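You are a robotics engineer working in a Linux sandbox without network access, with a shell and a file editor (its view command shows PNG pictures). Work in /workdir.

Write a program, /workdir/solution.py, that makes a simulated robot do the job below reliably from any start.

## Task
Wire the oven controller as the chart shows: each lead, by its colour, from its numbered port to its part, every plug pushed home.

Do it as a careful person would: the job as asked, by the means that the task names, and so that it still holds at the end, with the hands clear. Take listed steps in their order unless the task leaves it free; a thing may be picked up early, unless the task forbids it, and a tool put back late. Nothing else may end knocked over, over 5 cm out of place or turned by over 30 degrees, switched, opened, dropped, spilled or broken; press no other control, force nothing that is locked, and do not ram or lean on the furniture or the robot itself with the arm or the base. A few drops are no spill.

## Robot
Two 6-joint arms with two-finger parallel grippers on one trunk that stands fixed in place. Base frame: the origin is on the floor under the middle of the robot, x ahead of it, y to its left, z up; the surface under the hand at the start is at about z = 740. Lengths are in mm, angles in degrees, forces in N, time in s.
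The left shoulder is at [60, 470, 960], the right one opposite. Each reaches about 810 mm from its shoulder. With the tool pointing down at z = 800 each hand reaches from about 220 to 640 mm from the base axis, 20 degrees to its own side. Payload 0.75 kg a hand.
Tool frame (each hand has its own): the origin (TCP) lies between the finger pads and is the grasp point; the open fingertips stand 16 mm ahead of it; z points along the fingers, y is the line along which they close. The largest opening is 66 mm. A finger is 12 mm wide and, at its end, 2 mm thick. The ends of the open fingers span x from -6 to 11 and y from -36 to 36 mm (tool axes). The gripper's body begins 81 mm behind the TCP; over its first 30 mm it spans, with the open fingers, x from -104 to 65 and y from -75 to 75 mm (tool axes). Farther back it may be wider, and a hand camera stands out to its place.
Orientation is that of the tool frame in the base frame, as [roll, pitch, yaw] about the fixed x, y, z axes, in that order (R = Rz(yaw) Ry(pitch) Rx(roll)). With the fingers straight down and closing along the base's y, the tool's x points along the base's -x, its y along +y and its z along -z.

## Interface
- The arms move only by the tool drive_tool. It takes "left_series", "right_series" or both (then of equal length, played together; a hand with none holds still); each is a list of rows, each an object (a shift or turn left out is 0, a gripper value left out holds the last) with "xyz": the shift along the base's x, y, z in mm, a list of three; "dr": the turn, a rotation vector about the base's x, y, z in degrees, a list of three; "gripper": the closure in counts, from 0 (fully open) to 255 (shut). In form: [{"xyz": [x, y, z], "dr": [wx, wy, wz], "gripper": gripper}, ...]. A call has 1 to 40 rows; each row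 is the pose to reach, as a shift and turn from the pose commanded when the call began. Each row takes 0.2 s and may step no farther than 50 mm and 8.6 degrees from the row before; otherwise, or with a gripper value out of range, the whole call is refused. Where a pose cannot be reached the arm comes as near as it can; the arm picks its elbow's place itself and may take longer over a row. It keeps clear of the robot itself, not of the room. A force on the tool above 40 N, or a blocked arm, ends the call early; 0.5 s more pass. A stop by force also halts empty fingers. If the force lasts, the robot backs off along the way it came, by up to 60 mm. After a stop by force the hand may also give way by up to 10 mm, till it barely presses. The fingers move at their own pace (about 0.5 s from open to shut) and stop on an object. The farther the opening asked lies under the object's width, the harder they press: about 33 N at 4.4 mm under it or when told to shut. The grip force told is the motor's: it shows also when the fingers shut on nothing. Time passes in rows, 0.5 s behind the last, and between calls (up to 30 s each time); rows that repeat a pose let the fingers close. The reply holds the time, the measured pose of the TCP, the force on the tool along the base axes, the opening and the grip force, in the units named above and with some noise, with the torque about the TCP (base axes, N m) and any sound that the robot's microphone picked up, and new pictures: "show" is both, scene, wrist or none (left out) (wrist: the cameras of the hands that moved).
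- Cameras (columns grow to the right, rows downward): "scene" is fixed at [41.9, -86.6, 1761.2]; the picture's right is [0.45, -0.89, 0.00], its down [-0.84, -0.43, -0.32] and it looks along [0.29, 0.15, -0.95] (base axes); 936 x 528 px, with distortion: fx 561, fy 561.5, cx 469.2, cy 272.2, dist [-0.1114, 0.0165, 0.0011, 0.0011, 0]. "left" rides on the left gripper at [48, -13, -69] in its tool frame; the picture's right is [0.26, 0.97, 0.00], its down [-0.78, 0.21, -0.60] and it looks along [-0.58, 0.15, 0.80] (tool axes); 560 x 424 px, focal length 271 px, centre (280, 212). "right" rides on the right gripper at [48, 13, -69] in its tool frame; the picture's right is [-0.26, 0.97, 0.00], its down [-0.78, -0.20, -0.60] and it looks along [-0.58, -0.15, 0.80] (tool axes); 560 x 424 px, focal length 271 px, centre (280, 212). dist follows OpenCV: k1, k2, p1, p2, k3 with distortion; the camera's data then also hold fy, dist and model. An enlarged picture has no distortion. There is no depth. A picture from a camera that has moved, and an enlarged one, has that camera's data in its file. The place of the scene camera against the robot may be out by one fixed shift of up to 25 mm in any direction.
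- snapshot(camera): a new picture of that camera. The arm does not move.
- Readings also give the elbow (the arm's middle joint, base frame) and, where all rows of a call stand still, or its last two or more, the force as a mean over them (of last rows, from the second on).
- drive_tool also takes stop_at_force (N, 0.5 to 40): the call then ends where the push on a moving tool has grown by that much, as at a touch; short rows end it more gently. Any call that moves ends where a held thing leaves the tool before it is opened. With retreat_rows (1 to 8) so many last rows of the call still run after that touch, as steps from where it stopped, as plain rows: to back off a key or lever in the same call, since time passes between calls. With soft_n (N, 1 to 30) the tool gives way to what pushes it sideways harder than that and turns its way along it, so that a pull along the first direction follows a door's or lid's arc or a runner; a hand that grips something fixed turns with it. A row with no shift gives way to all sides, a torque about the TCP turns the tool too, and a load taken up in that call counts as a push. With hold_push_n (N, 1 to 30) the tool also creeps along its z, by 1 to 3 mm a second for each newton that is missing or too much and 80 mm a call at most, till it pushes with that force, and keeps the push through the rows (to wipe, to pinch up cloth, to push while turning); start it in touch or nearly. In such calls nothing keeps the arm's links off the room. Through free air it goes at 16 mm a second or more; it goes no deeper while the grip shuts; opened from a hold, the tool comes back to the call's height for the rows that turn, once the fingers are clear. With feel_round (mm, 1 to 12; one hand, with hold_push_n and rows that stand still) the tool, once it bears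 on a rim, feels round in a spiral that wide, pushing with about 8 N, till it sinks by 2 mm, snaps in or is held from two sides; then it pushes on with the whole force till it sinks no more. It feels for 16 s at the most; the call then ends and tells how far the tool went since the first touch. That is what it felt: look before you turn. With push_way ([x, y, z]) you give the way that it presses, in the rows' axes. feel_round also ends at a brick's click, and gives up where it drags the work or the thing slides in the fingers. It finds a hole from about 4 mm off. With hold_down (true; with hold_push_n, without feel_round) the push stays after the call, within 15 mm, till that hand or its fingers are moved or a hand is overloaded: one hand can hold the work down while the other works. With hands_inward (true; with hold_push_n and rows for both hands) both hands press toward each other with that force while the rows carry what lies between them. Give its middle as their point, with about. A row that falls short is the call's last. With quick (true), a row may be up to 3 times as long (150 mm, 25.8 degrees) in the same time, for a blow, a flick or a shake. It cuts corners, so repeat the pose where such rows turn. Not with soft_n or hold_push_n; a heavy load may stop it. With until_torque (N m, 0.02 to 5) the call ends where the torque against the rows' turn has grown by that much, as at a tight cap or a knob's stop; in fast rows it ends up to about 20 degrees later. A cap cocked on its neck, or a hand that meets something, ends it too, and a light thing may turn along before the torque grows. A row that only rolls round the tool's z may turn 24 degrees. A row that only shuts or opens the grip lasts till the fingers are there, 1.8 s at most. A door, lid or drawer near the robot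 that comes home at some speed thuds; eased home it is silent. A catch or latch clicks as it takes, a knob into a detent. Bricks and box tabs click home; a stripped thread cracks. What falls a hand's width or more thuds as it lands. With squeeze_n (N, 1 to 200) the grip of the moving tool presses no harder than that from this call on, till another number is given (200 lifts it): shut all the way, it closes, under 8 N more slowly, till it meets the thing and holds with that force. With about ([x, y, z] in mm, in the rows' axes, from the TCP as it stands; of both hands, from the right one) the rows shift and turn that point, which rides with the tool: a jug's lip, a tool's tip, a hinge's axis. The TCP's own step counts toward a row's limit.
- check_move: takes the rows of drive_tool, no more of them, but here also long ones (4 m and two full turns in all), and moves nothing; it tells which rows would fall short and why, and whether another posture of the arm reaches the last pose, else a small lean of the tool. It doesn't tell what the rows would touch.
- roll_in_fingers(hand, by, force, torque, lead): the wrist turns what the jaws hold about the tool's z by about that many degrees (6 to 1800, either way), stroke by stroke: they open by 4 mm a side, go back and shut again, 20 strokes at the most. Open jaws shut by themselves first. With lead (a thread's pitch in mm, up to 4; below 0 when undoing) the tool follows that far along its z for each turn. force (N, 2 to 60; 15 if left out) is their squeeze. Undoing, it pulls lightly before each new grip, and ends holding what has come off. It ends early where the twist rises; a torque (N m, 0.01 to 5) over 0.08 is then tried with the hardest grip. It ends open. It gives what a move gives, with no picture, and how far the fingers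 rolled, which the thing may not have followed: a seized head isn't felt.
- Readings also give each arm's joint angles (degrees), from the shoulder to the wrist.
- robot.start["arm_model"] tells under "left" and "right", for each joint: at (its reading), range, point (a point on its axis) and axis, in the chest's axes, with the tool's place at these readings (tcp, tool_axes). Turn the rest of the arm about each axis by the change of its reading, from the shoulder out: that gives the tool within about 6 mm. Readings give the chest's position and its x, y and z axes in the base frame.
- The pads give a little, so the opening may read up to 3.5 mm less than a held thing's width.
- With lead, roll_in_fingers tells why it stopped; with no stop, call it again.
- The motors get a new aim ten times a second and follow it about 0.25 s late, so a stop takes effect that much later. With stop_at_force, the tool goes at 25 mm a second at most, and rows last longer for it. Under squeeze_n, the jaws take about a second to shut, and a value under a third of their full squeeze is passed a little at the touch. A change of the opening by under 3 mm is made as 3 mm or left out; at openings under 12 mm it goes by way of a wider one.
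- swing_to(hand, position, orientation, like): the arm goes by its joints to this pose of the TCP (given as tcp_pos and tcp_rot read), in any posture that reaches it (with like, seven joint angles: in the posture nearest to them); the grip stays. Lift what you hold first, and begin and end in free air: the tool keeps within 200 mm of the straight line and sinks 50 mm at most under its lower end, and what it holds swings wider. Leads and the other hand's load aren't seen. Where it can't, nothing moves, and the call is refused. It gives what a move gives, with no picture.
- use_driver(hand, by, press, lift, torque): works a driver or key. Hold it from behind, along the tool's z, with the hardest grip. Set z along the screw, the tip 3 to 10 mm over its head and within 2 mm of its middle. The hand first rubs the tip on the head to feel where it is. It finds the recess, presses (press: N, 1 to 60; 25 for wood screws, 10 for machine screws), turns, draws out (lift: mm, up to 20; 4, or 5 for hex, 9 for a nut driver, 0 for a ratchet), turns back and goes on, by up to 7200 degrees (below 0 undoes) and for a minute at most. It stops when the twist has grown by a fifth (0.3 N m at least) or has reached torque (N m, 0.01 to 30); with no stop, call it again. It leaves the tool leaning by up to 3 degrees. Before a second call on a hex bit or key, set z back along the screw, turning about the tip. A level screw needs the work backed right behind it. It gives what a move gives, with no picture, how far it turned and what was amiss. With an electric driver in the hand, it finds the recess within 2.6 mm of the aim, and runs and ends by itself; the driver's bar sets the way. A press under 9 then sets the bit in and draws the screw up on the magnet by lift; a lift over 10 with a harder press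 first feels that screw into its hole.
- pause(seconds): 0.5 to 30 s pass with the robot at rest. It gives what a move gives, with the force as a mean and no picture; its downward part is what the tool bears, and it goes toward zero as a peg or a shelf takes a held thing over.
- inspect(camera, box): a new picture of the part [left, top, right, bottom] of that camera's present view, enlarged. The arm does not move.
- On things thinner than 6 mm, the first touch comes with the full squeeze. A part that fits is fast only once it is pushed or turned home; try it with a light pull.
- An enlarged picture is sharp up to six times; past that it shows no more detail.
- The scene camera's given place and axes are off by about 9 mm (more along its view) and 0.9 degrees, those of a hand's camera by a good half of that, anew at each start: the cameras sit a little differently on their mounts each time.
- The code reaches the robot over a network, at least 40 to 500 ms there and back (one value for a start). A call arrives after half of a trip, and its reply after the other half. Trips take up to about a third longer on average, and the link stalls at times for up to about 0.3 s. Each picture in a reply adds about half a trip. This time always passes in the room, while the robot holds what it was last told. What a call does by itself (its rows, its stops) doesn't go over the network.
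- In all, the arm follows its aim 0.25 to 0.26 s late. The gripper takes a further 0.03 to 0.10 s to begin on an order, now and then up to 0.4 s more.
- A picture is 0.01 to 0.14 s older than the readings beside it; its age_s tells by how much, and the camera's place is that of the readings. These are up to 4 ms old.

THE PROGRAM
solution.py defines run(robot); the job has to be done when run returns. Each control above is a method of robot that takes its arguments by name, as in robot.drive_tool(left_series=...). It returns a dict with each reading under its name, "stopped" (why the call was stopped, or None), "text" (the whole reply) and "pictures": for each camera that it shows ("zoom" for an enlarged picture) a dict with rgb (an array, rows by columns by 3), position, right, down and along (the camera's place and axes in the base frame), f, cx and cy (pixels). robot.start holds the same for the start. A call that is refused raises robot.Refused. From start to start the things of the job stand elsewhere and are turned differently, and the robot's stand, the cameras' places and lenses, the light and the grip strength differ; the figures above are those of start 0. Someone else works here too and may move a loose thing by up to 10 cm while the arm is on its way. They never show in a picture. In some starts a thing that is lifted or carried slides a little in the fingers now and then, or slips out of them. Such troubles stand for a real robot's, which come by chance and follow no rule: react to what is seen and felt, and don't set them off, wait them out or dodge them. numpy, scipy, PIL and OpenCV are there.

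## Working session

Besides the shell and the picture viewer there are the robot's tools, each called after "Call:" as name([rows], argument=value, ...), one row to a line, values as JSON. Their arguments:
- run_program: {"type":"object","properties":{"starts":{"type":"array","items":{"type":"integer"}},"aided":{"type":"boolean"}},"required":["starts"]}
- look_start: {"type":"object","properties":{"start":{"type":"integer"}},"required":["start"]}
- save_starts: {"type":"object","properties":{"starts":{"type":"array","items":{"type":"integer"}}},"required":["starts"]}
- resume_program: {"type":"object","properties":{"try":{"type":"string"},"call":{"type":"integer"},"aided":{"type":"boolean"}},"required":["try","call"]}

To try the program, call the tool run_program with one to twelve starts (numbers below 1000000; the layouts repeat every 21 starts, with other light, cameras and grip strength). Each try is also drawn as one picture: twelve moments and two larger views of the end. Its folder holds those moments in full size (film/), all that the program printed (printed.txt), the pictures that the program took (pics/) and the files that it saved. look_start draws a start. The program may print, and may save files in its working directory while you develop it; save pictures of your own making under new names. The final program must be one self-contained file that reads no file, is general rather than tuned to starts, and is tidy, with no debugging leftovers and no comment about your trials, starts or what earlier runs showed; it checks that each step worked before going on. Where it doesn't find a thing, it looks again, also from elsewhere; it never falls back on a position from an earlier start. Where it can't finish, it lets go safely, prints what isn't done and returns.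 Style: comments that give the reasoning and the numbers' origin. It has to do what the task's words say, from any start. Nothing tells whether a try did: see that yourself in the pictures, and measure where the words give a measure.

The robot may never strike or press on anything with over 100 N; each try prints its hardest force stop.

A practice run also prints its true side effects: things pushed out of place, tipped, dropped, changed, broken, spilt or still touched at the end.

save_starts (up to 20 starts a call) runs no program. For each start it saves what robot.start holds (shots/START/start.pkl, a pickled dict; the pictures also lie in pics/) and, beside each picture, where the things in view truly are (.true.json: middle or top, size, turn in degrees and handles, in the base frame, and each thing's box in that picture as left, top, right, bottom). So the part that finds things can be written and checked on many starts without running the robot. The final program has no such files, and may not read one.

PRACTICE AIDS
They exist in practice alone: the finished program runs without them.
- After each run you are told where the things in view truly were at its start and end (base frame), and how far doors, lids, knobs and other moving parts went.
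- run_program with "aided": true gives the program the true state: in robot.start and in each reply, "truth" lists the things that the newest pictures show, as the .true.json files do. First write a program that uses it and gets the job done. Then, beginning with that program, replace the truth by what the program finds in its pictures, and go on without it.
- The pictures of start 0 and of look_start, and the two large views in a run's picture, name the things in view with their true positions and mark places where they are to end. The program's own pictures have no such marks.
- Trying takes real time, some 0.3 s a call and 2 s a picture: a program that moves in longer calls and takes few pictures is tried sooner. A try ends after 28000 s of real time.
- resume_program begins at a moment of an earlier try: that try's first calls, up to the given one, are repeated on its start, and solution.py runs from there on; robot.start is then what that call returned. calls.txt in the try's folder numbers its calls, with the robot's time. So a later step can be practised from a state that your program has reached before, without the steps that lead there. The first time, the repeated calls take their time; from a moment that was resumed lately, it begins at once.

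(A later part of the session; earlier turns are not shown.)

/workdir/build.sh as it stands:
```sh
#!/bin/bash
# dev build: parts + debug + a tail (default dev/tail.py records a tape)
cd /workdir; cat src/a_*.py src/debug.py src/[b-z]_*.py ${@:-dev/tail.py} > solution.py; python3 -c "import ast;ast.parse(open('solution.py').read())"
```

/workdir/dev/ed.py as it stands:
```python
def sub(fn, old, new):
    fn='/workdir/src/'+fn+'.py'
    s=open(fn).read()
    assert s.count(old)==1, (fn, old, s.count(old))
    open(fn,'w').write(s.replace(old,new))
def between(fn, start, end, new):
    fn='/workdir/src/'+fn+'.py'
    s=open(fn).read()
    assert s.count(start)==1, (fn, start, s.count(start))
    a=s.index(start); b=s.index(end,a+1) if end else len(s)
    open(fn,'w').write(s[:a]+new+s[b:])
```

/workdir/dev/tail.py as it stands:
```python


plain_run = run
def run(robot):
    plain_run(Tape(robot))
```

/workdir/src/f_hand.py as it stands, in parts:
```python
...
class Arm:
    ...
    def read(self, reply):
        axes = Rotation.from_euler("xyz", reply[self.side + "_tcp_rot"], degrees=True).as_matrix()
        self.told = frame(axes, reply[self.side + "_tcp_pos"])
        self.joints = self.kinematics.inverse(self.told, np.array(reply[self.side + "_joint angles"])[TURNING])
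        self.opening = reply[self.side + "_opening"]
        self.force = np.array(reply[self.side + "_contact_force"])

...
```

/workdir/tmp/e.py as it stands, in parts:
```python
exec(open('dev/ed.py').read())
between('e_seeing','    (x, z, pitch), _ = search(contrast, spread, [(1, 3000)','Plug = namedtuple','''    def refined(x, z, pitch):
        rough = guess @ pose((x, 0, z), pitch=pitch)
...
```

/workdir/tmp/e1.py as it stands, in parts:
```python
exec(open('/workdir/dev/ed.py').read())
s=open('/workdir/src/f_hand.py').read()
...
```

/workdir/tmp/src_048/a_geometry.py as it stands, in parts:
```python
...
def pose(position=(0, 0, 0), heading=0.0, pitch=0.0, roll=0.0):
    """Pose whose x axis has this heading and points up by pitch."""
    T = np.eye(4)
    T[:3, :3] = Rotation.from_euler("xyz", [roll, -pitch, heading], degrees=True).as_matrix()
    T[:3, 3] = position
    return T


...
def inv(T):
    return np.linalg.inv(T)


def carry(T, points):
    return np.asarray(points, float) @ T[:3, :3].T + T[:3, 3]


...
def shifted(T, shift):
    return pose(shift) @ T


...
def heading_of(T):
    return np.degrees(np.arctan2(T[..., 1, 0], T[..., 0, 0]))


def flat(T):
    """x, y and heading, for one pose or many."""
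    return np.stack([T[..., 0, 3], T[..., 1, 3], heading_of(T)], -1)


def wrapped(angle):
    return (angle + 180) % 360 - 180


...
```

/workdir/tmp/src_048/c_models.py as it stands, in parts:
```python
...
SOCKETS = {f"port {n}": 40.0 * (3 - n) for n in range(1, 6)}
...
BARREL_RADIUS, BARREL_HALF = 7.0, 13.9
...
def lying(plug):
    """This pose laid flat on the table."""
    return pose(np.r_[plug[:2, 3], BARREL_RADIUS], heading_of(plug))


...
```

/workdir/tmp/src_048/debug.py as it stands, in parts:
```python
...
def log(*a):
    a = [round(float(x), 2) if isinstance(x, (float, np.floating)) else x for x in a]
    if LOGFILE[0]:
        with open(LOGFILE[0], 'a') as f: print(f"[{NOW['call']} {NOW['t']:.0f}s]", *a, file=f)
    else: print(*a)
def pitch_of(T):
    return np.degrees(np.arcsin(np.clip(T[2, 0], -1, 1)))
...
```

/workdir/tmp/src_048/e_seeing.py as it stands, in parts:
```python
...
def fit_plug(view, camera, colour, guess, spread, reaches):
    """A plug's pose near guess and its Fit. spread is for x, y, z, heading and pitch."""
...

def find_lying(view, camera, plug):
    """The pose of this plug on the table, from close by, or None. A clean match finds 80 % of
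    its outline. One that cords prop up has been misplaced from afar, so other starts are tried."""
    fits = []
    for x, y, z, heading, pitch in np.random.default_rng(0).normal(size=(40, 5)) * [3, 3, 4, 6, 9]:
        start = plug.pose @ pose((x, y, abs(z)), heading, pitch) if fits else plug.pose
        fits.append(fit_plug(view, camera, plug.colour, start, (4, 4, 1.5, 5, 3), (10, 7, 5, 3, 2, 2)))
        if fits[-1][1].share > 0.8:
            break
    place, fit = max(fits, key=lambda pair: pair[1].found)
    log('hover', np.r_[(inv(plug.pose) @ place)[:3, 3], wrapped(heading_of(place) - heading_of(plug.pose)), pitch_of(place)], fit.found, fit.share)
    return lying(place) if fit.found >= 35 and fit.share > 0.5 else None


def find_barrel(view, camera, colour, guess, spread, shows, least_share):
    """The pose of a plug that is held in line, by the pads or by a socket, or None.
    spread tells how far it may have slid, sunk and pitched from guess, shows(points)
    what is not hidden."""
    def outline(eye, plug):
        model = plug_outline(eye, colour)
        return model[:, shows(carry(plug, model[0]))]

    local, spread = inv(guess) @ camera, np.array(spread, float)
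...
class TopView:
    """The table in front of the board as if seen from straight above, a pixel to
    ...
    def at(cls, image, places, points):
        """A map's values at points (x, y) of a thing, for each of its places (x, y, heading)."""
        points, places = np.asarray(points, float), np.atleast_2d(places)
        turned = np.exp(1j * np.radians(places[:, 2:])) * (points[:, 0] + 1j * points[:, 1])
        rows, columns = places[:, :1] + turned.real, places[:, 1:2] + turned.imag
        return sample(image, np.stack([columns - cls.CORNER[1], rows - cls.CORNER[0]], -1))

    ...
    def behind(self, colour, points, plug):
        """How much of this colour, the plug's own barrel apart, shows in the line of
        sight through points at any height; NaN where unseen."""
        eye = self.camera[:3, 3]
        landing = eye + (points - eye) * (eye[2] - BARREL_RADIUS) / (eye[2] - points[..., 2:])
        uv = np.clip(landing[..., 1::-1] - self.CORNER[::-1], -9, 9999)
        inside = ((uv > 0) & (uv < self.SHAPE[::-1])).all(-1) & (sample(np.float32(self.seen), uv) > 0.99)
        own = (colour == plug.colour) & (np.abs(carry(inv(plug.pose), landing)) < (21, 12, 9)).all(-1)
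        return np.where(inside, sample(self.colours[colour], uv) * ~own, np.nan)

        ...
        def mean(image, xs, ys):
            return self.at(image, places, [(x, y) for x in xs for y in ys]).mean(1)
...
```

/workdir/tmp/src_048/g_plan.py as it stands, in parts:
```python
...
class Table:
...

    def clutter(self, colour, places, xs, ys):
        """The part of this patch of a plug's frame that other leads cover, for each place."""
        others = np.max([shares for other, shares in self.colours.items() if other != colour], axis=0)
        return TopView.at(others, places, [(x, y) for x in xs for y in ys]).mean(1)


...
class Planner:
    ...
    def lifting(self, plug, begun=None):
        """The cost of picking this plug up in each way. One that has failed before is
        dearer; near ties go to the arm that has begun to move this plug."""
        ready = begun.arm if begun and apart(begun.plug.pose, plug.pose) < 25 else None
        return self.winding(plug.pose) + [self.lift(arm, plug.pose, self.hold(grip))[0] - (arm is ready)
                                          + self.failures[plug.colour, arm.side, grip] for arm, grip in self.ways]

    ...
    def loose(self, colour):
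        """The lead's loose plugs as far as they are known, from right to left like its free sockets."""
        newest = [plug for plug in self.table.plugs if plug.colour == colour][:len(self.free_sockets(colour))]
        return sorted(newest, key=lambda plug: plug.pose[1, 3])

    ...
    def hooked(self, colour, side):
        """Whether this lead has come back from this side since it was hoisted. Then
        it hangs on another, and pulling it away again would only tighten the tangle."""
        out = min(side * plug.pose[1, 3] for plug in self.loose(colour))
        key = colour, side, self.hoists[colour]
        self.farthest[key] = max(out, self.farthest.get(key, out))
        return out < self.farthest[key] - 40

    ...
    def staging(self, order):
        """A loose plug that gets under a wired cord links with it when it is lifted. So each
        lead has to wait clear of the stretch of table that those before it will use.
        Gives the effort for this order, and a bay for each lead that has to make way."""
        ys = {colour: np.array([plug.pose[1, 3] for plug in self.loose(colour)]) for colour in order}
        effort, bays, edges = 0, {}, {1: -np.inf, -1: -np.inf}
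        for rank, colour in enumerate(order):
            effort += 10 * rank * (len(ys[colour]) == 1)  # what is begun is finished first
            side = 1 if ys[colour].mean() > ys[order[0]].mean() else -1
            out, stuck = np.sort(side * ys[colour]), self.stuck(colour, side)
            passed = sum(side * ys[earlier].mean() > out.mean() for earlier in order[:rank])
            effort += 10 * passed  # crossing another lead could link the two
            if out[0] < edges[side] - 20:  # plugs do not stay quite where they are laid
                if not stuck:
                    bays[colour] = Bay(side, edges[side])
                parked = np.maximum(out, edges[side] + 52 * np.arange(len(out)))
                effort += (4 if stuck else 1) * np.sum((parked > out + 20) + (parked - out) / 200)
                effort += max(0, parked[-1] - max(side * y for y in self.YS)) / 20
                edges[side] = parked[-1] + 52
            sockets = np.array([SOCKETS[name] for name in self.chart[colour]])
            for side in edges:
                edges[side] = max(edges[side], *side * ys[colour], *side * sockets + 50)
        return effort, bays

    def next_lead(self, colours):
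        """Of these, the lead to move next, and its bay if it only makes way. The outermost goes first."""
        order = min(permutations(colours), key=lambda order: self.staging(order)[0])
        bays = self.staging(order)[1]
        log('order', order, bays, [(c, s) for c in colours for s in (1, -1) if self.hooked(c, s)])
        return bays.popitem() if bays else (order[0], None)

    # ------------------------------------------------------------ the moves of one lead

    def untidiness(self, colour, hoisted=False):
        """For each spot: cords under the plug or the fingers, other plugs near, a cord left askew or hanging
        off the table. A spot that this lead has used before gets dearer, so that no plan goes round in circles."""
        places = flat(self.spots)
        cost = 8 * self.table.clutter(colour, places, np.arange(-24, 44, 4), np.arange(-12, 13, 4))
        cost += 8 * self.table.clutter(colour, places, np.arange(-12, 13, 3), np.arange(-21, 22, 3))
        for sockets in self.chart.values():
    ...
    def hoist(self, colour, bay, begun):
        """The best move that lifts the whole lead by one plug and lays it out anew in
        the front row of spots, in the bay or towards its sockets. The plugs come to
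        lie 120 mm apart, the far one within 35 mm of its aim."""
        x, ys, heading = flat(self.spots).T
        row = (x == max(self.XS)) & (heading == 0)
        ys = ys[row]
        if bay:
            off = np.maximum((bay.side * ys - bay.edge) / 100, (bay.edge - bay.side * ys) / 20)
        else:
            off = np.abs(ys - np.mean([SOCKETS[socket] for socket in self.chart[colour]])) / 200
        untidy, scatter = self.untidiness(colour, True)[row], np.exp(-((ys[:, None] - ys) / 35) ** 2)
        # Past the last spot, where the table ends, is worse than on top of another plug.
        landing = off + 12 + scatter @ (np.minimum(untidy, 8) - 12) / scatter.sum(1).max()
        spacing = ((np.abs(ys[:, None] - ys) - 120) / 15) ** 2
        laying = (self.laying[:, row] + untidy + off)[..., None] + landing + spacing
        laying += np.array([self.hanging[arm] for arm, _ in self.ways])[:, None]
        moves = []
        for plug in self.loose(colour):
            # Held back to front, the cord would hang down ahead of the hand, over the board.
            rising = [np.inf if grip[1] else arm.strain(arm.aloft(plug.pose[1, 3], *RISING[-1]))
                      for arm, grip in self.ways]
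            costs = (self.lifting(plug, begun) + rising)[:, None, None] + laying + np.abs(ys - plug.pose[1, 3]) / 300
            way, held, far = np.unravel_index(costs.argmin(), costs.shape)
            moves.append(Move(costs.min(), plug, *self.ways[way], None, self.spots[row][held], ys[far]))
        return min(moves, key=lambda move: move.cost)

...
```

```bash
cd /workdir && cp -r src tmp/src_050 && cat > tmp/edit.py <<'E'
exec(open('dev/ed.py').read())
between('e_seeing','def find_lying','def find_barrel','''def find_lying(view, camera, plug):
    """The pose of this plug, from close by, laid level, or None. A clean match finds 80 % of its
    outline. One that cords prop up has been misplaced from afar, so other starts are tried. The
    picture tells the height to about 3 mm; within that, the plug is taken to lie on the table."""
    fits = []
    for x, y, z, heading, pitch in np.random.default_rng(0).normal(size=(40, 5)) * [3, 3, 6, 6, 9]:
        start = plug.pose @ pose((x, y, abs(z)), heading, pitch) if fits else plug.pose
        fits.append(fit_plug(view, camera, plug.colour, start, (4, 4, 1.5, 5, 3), (10, 7, 5, 3, 2, 2)))
        if fits[-1][1].share > 0.8:
            break
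    place, fit = max(fits, key=lambda pair: pair[1].found)
    log('hover', np.r_[(inv(plug.pose) @ place)[:3, 3], wrapped(heading_of(place) - heading_of(plug.pose)), pitch_of(place)], fit.found, fit.share)
    if fit.found < 35 or fit.share <= 0.5:
        return None
    raised = place[2, 3] - BARREL_RADIUS
    return shifted(lying(place), raised * Z) if raised > 3 else lying(place)


''')
sub('e_seeing','''        landing = eye + (points - eye) * (eye[2] - BARREL_RADIUS) / (eye[2] - points[..., 2:])
        uv =''','''        landing, passing = (eye + (points - eye) * (eye[2] - height) / (eye[2] - points[..., 2:])
                            for height in (BARREL_RADIUS, plug.pose[2, 3]))
        uv =''')
sub('e_seeing','np.abs(carry(inv(plug.pose), landing))','np.abs(carry(inv(plug.pose), passing))')
sub('g_plan','''    def clutter(self, colour, places, xs, ys):''','''    def crossing(self, plug):
        """The other leads whose cord runs across this plug. Its 4 mm cover a twelfth of a strip on either side."""
        strips = [[(x, side * y) for x in range(-20, 31, 2) for y in (8, 10)] for side in (-1, 1)]
        return [colour for colour, shares in self.colours.items() if colour != plug.colour
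                and min(TopView.at(shares, flat(plug.pose), strip).mean() for strip in strips) > 0.04]

    def clutter(self, colour, places, xs, ys):''')
sub('g_plan','''            for side in edges:
                edges[side] = max(edges[side], *side * ys[colour], *side * sockets + 50)
''','''            for side in edges:
                # The room past the last socket is short, and no wired cord comes there.
                outermost = max(side * y for y in SOCKETS.values()) + 50
                edges[side] = max(edges[side], *np.minimum(side * ys[colour], outermost), *side * sockets + 50)
''')
between('g_plan','    def next_lead','    # ------------------------------------------------------------ the moves of one lead','''    def next_lead(self, colours):
        """Of these, the lead to move next, and its bay if it only makes way. The outermost goes first. But
        a plug that is lifted from under a loose cord takes that lead along, so that one is hoisted before it."""
        order = min(permutations(colours), key=lambda order: self.staging(order)[0])
        bays = self.staging(order)[1]
        log('order', order, bays, [(c, s) for c in colours for s in (1, -1) if self.hooked(c, s)])
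        due = [order[0], *bays][-1]
        across = [colour for plug in self.loose(due) for colour in self.table.crossing(plug)]
        log('across', across)
        lead = next((colour for colour in across if colour in colours and not self.hoists[colour]), due)
        return lead, bays.get(lead)

''')
sub('g_plan','''            costs = (self.lifting(plug, begun) + rising)[:, None, None] + laying + np.abs(ys - plug.pose[1, 3]) / 300
''','''            lifting = self.lifting(plug, begun) + rising + 2 * self.MOVE * len(self.table.crossing(plug))
            costs = lifting[:, None, None] + laying + np.abs(ys - plug.pose[1, 3]) / 300
''')
E
python3 tmp/edit.py && ./build.sh && diff -r tmp/src_050 src | head -120; cat dev/carried.py; cat dev/summary.py
```

```text
diff -r tmp/src_050/e_seeing.py src/e_seeing.py
96,97c96,98
<     """The pose of this plug on the table, from close by, or None. A clean match finds 80 % of
<     its outline. One that cords prop up has been misplaced from afar, so other starts are tried."""
---
>     """The pose of this plug, from close by, laid level, or None. A clean match finds 80 % of its
>     outline. One that cords prop up has been misplaced from afar, so other starts are tried. The
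>     picture tells the height to about 3 mm; within that, the plug is taken to lie on the table."""
99c100
<     for x, y, z, heading, pitch in np.random.default_rng(0).normal(size=(40, 5)) * [3, 3, 4, 6, 9]:
---
>     for x, y, z, heading, pitch in np.random.default_rng(0).normal(size=(40, 5)) * [3, 3, 6, 6, 9]:
106c107,110
<     return lying(place) if fit.found >= 35 and fit.share > 0.5 else None
---
>     if fit.found < 35 or fit.share <= 0.5:
>         return None
>     raised = place[2, 3] - BARREL_RADIUS
>     return shifted(lying(place), raised * Z) if raised > 3 else lying(place)
193c197,198
<         landing = eye + (points - eye) * (eye[2] - BARREL_RADIUS) / (eye[2] - points[..., 2:])
---
>         landing, passing = (eye + (points - eye) * (eye[2] - height) / (eye[2] - points[..., 2:])
>                             for height in (BARREL_RADIUS, plug.pose[2, 3]))
196c201
<         own = (colour == plug.colour) & (np.abs(carry(inv(plug.pose), landing)) < (21, 12, 9)).all(-1)
---
>         own = (colour == plug.colour) & (np.abs(carry(inv(plug.pose), passing)) < (21, 12, 9)).all(-1)
diff -r tmp/src_050/g_plan.py src/g_plan.py
59a60,65
>     def crossing(self, plug):
>         """The other leads whose cord runs across this plug. Its 4 mm cover a twelfth of a strip on either side."""
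>         strips = [[(x, side * y) for x in range(-20, 31, 2) for y in (8, 10)] for side in (-1, 1)]
>         return [colour for colour, shares in self.colours.items() if colour != plug.colour
>                 and min(TopView.at(shares, flat(plug.pose), strip).mean() for strip in strips) > 0.04]
> 
221c227,229
<                 edges[side] = max(edges[side], *side * ys[colour], *side * sockets + 50)
---
>                 # The room past the last socket is short, and no wired cord comes there.
>                 outermost = max(side * y for y in SOCKETS.values()) + 50
>                 edges[side] = max(edges[side], *np.minimum(side * ys[colour], outermost), *side * sockets + 50)
225c233,234
<         """Of these, the lead to move next, and its bay if it only makes way. The outermost goes first."""
---
>         """Of these, the lead to move next, and its bay if it only makes way. The outermost goes first. But
>         a plug that is lifted from under a loose cord takes that lead along, so that one is hoisted before it."""
229c238,242
<         return bays.popitem() if bays else (order[0], None)
---
>         due = [order[0], *bays][-1]
>         across = [colour for plug in self.loose(due) for colour in self.table.crossing(plug)]
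>         log('across', across)
>         lead = next((colour for colour in across if colour in colours and not self.hoists[colour]), due)
>         return lead, bays.get(lead)
334c347,348
<             costs = (self.lifting(plug, begun) + rising)[:, None, None] + laying + np.abs(ys - plug.pose[1, 3]) / 300
---
>             lifting = self.lifting(plug, begun) + rising + 2 * self.MOVE * len(self.table.crossing(plug))
>             costs = lifting[:, None, None] + laying + np.abs(ys - plug.pose[1, 3]) / 300
# for every pick: cords near, and how far the other loose leads moved meanwhile
import re,glob,sys,collections,numpy as np
R=[]
for run in sorted(sum((glob.glob(f'runs/{p}_*') for p in sys.argv[1:]),[])):
    try: L=open(run+'/log.txt').read().split('\n')
    except OSError: continue
    picks=[];plugs=None;move=None;cords=None
    for l in L:
        if ' plugs ' in l and 'TROUBLE' not in l:
            plugs=collections.defaultdict(list)
            for c,v in re.findall(r'(\w)\[([^\]]*)\]',l.split(' plugs ')[1]): plugs[c].append(np.array(v.split(),float))
        elif ' MOVE ' in l: move=l
        elif ' cords ' in l: cords=l.split(' cords ')[1].split()
        elif 'at grasp' in l: picks.append(dict(run=run[5:],n=int(l[1:].split()[0]),plugs=plugs,c=move.split(' MOVE ')[1][0],hoist='HOIST' in move,cords=cords,op=float(l.split()[-1]),k=len(picks)+1,bay=re.search(r'\((-?1), (-?\d+)\)',move)))
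    for a,b in zip(picks,picks[1:]):
        a['moved']={c:round(np.mean([p[1] for p in b['plugs'][c][:2]])-np.mean([p[1] for p in a['plugs'][c][:2]])) for c in 'rgbwy' if c!=a['c'] and len(a['plugs'][c])>=2 and len(b['plugs'][c])>=2}
        R.append(a)
print(len(R),'picks',sum(r['hoist'] for r in R),'hoists')
for h in (True,False):
  for lo,hi in ((0,20),(20,60),(60,110),(110,999)):
    v=[r for r in R if r['hoist']==h and lo<=float(r['cords'][4])<hi]
    print('hoist' if h else 'walk ',lo,hi,len(v),'near',sum(r['cords'][0]=='True' for r in v),'moved>40',sum(max(map(abs,[0,*r['moved'].values()]))>40 for r in v),'>120',sum(max(map(abs,[0,*r['moved'].values()]))>120 for r in v))
for r in R:
    if max(map(abs,[0,*r['moved'].values()]))>70: print(r['run'],r['n'],r['k'],r['c'],'H' if r['hoist'] else 'w',*r['cords'],r['op'],r['bay'] and r['bay'][0],{c:v for c,v in r['moved'].items() if abs(v)>40})
print('edges',collections.Counter(int(r['bay'][2])//20*20 for r in R if r['bay'] and '665523' not in r['run'] and int(r['bay'][2])>440))
# per run: moves, troubles, leads that moved without being handled
import re,sys,glob,numpy as np
rows=[]
for d in sorted(sum((glob.glob(f'runs/{p}_*') for p in sys.argv[1:]),[]),key=lambda d:(int(d.split('start')[1])%21,d)):
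    n=int(d.split('start')[1]); known={}; moves=0; tr=0; ev=[]; handled=set(); mv=None; since=[]
    for l in open(d+'/log.txt'):
        if 'MOVE' in l: mv=l.split()[3][0]
        if 'TROUBLE' in l: tr+=1
        if 'at grasp' in l: moves+=1; known.pop(mv,None); since.append(mv)
        if '] plugs' in l:
            P={}
            for c,v in re.findall(r'([a-z])\[([^\]]*)\]',l.split('] plugs')[1]): P.setdefault(c,[]).append(np.array(v.split(),float)[:2])
            for c,ps in P.items():
                if c==mv: continue
                if c in known and max(min(np.linalg.norm(p-q) for q in known[c]) for p in ps)>90 and len(known[c])>=2: ev.append(f'{c}@{moves}')
                if len(ps)==2: known[c]=ps
    ok='home' in open(d+'/printed.txt').read().split('\n')[-2] and 'All' in open(d+'/printed.txt').read()
    print(f'L{n%21:<2} {d[5:]:14} {"ok  " if ok else "FAIL"} moves {moves} troubles {tr}',' '.join(dict.fromkeys(ev)))
```

```bash
cd /workdir && grep -E " order |at grasp|TROUBLE" runs/050_start665523/log.txt | sed 's/np.float64//g; s/Bay(side=//g' | cut -c1-220 | head -70; echo; for r in runs/04[0178]_* runs/050_*; do grep -h " MOVE " $r/log.txt | grep -oE "\((-1|1), -?[0-9]+\)( HOIST)?" | uniq | awk -v r=$r '{gsub(/[(),]/,""); if(($1==-1&&$2>445&&$2!=549)||($1==1&&$2>360)) s=s" "$1":"$2$3} END{if(s)print r,s}'; done
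```

```text
[15 18s] order ('blue', 'white', 'red', 'yellow', 'green') {'white': 1, edge=(130.0)), 'yellow': -1, edge=(445.0)), 'green': -1, edge=(549.0))} []
[27 37s] at grasp [ 0.11 -0.28  0.16  1.22  0.45  1.13] 28.0 12.6
[81 117s] order ('blue', 'white', 'red', 'yellow', 'green') {'white': 1, edge=(130.0)), 'yellow': -1, edge=(445.0))} [('blue', 1), ('yellow', 1)]
[91 130s] at grasp [ 0.33 -0.37 -0.02  0.52  0.99  2.34] 28.0 12.9
[192 278s] order ('white', 'blue', 'red', 'yellow', 'green') {'yellow': -1, edge=(509.78754605788663)), 'green': -1, edge=(618.1816613339304))} [('blue', 1)]
[204 293s] at grasp [-0.16 -0.36 -0.27  2.11 -1.85  2.64] 28.0 12.7
[234 326s] order ('white', 'red', 'yellow', 'blue', 'green') {'blue': -1, edge=(559.28691006697)), 'green': -1, edge=(663.28691006697))} [('blue', 1)]
[243 337s] at grasp [ 0.15 -0.32 -0.09  1.35  0.34  0.94] 28.0 12.6
[267 364s] order ('white', 'red', 'yellow', 'blue', 'green') {'blue': -1, edge=(565.515298036252)), 'green': -1, edge=(669.515298036252))} [('blue', 1), ('green', -1)]
[276 374s] at grasp [ 0.07 -0.27  0.02  2.44 -0.4   1.01] 28.0 12.6
[330 448s] order ('white', 'blue', 'red', 'yellow', 'green') {'yellow': -1, edge=(510.7367954345103)), 'green': -1, edge=(614.7367954345103))} [('blue', 1)]
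[339 461s] at grasp [ 0.04 -0.08 -0.17  0.78  0.73  3.53] 28.0 12.6
[360 486s] order ('white', 'blue', 'red', 'yellow', 'green') {} [('blue', 1)]
[373 504s] at grasp [-0.09 -0.45  0.07  1.08 -1.62  2.08] 28.0 12.3
[427 583s] order ('white', 'blue', 'red', 'yellow', 'green') {'yellow': -1, edge=(531.3304710001565)), 'green': -1, edge=(640.6427268111772))} [('blue', 1), ('blue', -1), ('yellow', 1), ('yellow', -1)]
[439 600s] TROUBLE the right hand was held back
[439 600s] order ('white', 'blue', 'red', 'yellow', 'green') {'yellow': -1, edge=(531.3304710001565)), 'green': -1, edge=(640.0951619150669))} [('blue', 1), ('blue', -1), ('yellow', -1)]
[450 612s] TROUBLE the right hand was held back
[450 612s] order ('white', 'blue', 'red', 'yellow', 'green') {'yellow': -1, edge=(531.3304710001565))} [('blue', 1), ('blue', -1), ('green', 1), ('yellow', 1), ('yellow', -1)]
[460 625s] at grasp [-0.01  0.07 -0.26 -0.34 -0.16  0.91] 28.0 12.5
[513 702s] order ('white', 'blue', 'red', 'yellow', 'green') {'green': -1, edge=(619.7047809769125))} [('blue', 1), ('blue', -1), ('green', 1), ('green', -1)]
[524 720s] at grasp [-0.18 -0.41 -0.31  1.93 -1.03 -0.24] 28.0 12.7
[582 805s] order ('white', 'blue', 'red', 'green', 'yellow') {'yellow': -1, edge=(562.0620630043489))} [('blue', 1), ('blue', -1)]
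[591 816s] at grasp [-0.1   0.1  -0.05 -0.03  0.82  1.07] 25.83 12.3
[613 842s] order ('white', 'blue', 'red', 'green', 'yellow') {'yellow': -1, edge=(614.1001175203385))} [('blue', 1), ('blue', -1), ('green', 1)]
[622 857s] at grasp [-0.23 -0.81 -0.09  2.48 -0.06 -0.49] 28.0 12.6
[651 895s] order ('white', 'blue', 'red', 'green', 'yellow') {'yellow': -1, edge=(617.0533285555429))} [('blue', 1), ('blue', -1), ('green', 1), ('yellow', 1)]
[660 906s] at grasp [ 0.06  0.04  0.31 -0.19  1.24  0.74] 28.0 12.6
[684 934s] order ('white', 'blue', 'red', 'green', 'yellow') {'yellow': -1, edge=(621.5144956043936))} [('blue', 1), ('blue', -1), ('green', 1), ('yellow', 1)]
[693 946s] at grasp [-0.33 -0.42 -0.04  1.41 -0.78  1.46] 28.0 12.3
[699 954s] order ('white', 'blue', 'red', 'green', 'yellow') {} [('blue', 1), ('blue', -1), ('green', 1), ('yellow', 1)]
[710 971s] at grasp [ 0.03  0.08  0.22 -0.59  1.21  0.17] 28.0 12.3
[716 981s] order ('white', 'blue', 'red', 'green', 'yellow') {} [('blue', 1), ('blue', -1), ('green', 1), ('yellow', 1), ('white', 1)]
[726 994s] at grasp [-0.01 -0.43  0.08  0.97  0.94  1.64] 28.0 12.3
[757 1032s] order ('white', 'blue', 'red', 'green', 'yellow') {} [('blue', 1), ('blue', -1), ('green', 1), ('yellow', 1), ('white', 1)]
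[766 1046s] at grasp [ 0.32 -0.48 -0.09  1.58  2.53  0.72] 28.0 12.5
[804 1091s] order ('blue', 'red', 'green', 'yellow') {} [('blue', 1), ('blue', -1), ('green', 1), ('yellow', 1)]
[816 1112s] at grasp [-0.08 -0.54 -0.22  1.41 -0.45  1.3 ] 28.0 12.5
[1119 1459s] TROUBLE a green plug is nowhere to be seen
[1349 1706s] TROUBLE a green plug is nowhere to be seen
[1595 1961s] TROUBLE a yellow plug is nowhere to be seen
[1841 2226s] TROUBLE a yellow plug is nowhere to be seen
[2079 2473s] TROUBLE a yellow plug is nowhere to be seen
[2339 2749s] TROUBLE a yellow plug is nowhere to be seen
[2339 2749s] order ('blue', 'red') {} []
[2348 2763s] at grasp [-0.11  0.05  0.07  0.36 -0.78  1.21] 28.0 12.6
[2379 2800s] order ('blue', 'red') {} []
[2390 2820s] at grasp [-0.63  0.26 -0.09 -0.96 -1.58  2.99] 28.0 12.3
[2440 2880s] order ('red',) {} []
[2453 2896s] at grasp [-0.4  -0.41  0.01  1.53 -1.7   1.55] 28.0 12.5
[2497 2959s] order ('red',) {} []
[2507 2972s] at grasp [ 0.18 -0.05  0.16 -1.06  1.46 -0.58] 28.0 12.5
[2513 2982s] order ('red',) {} [('red', 1)]
[2522 2996s] at grasp [-0.42 -0.41  0.13  1.78 -1.36  0.91] 28.0 12.5
[2549 3028s] order ('red',) {} [('red', 1)]
[2560 3049s] at grasp [-0.71 -0.04 -0.09 -0.1  -1.99  2.16] 28.0 12.5
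[2828 3345s] TROUBLE a green plug is nowhere to be seen
[3066 3606s] TROUBLE a green plug is nowhere to be seen
[3302 3868s] TROUBLE a green plug is nowhere to be seen
[3544 4129s] TROUBLE a green plug is nowhere to be seen
[3784 4390s] TROUBLE a yellow plug is nowhere to be seen
[4046 4674s] TROUBLE a yellow plug is nowhere to be seen
[4292 4934s] TROUBLE a yellow plug is nowhere to be seen
[4550 5214s] TROUBLE a yellow plug is nowhere to be seen
[4798 5478s] TROUBLE a green plug is nowhere to be seen
[5028 5724s] TROUBLE a green plug is nowhere to be seen
[5260 5972s] TROUBLE a green plug is nowhere to be seen
[5498 6233s] TROUBLE a green plug is nowhere to be seen
[5742 6497s] TROUBLE a yellow plug is nowhere to be seen

runs/040_start159  -1:564 1:464
runs/048_start180  -1:523
runs/050_start665523  -1:618 -1:663 -1:670HOIST -1:615 -1:641 -1:640 -1:531HOIST -1:620HOIST -1:562 -1:614 -1:617 -1:622
```

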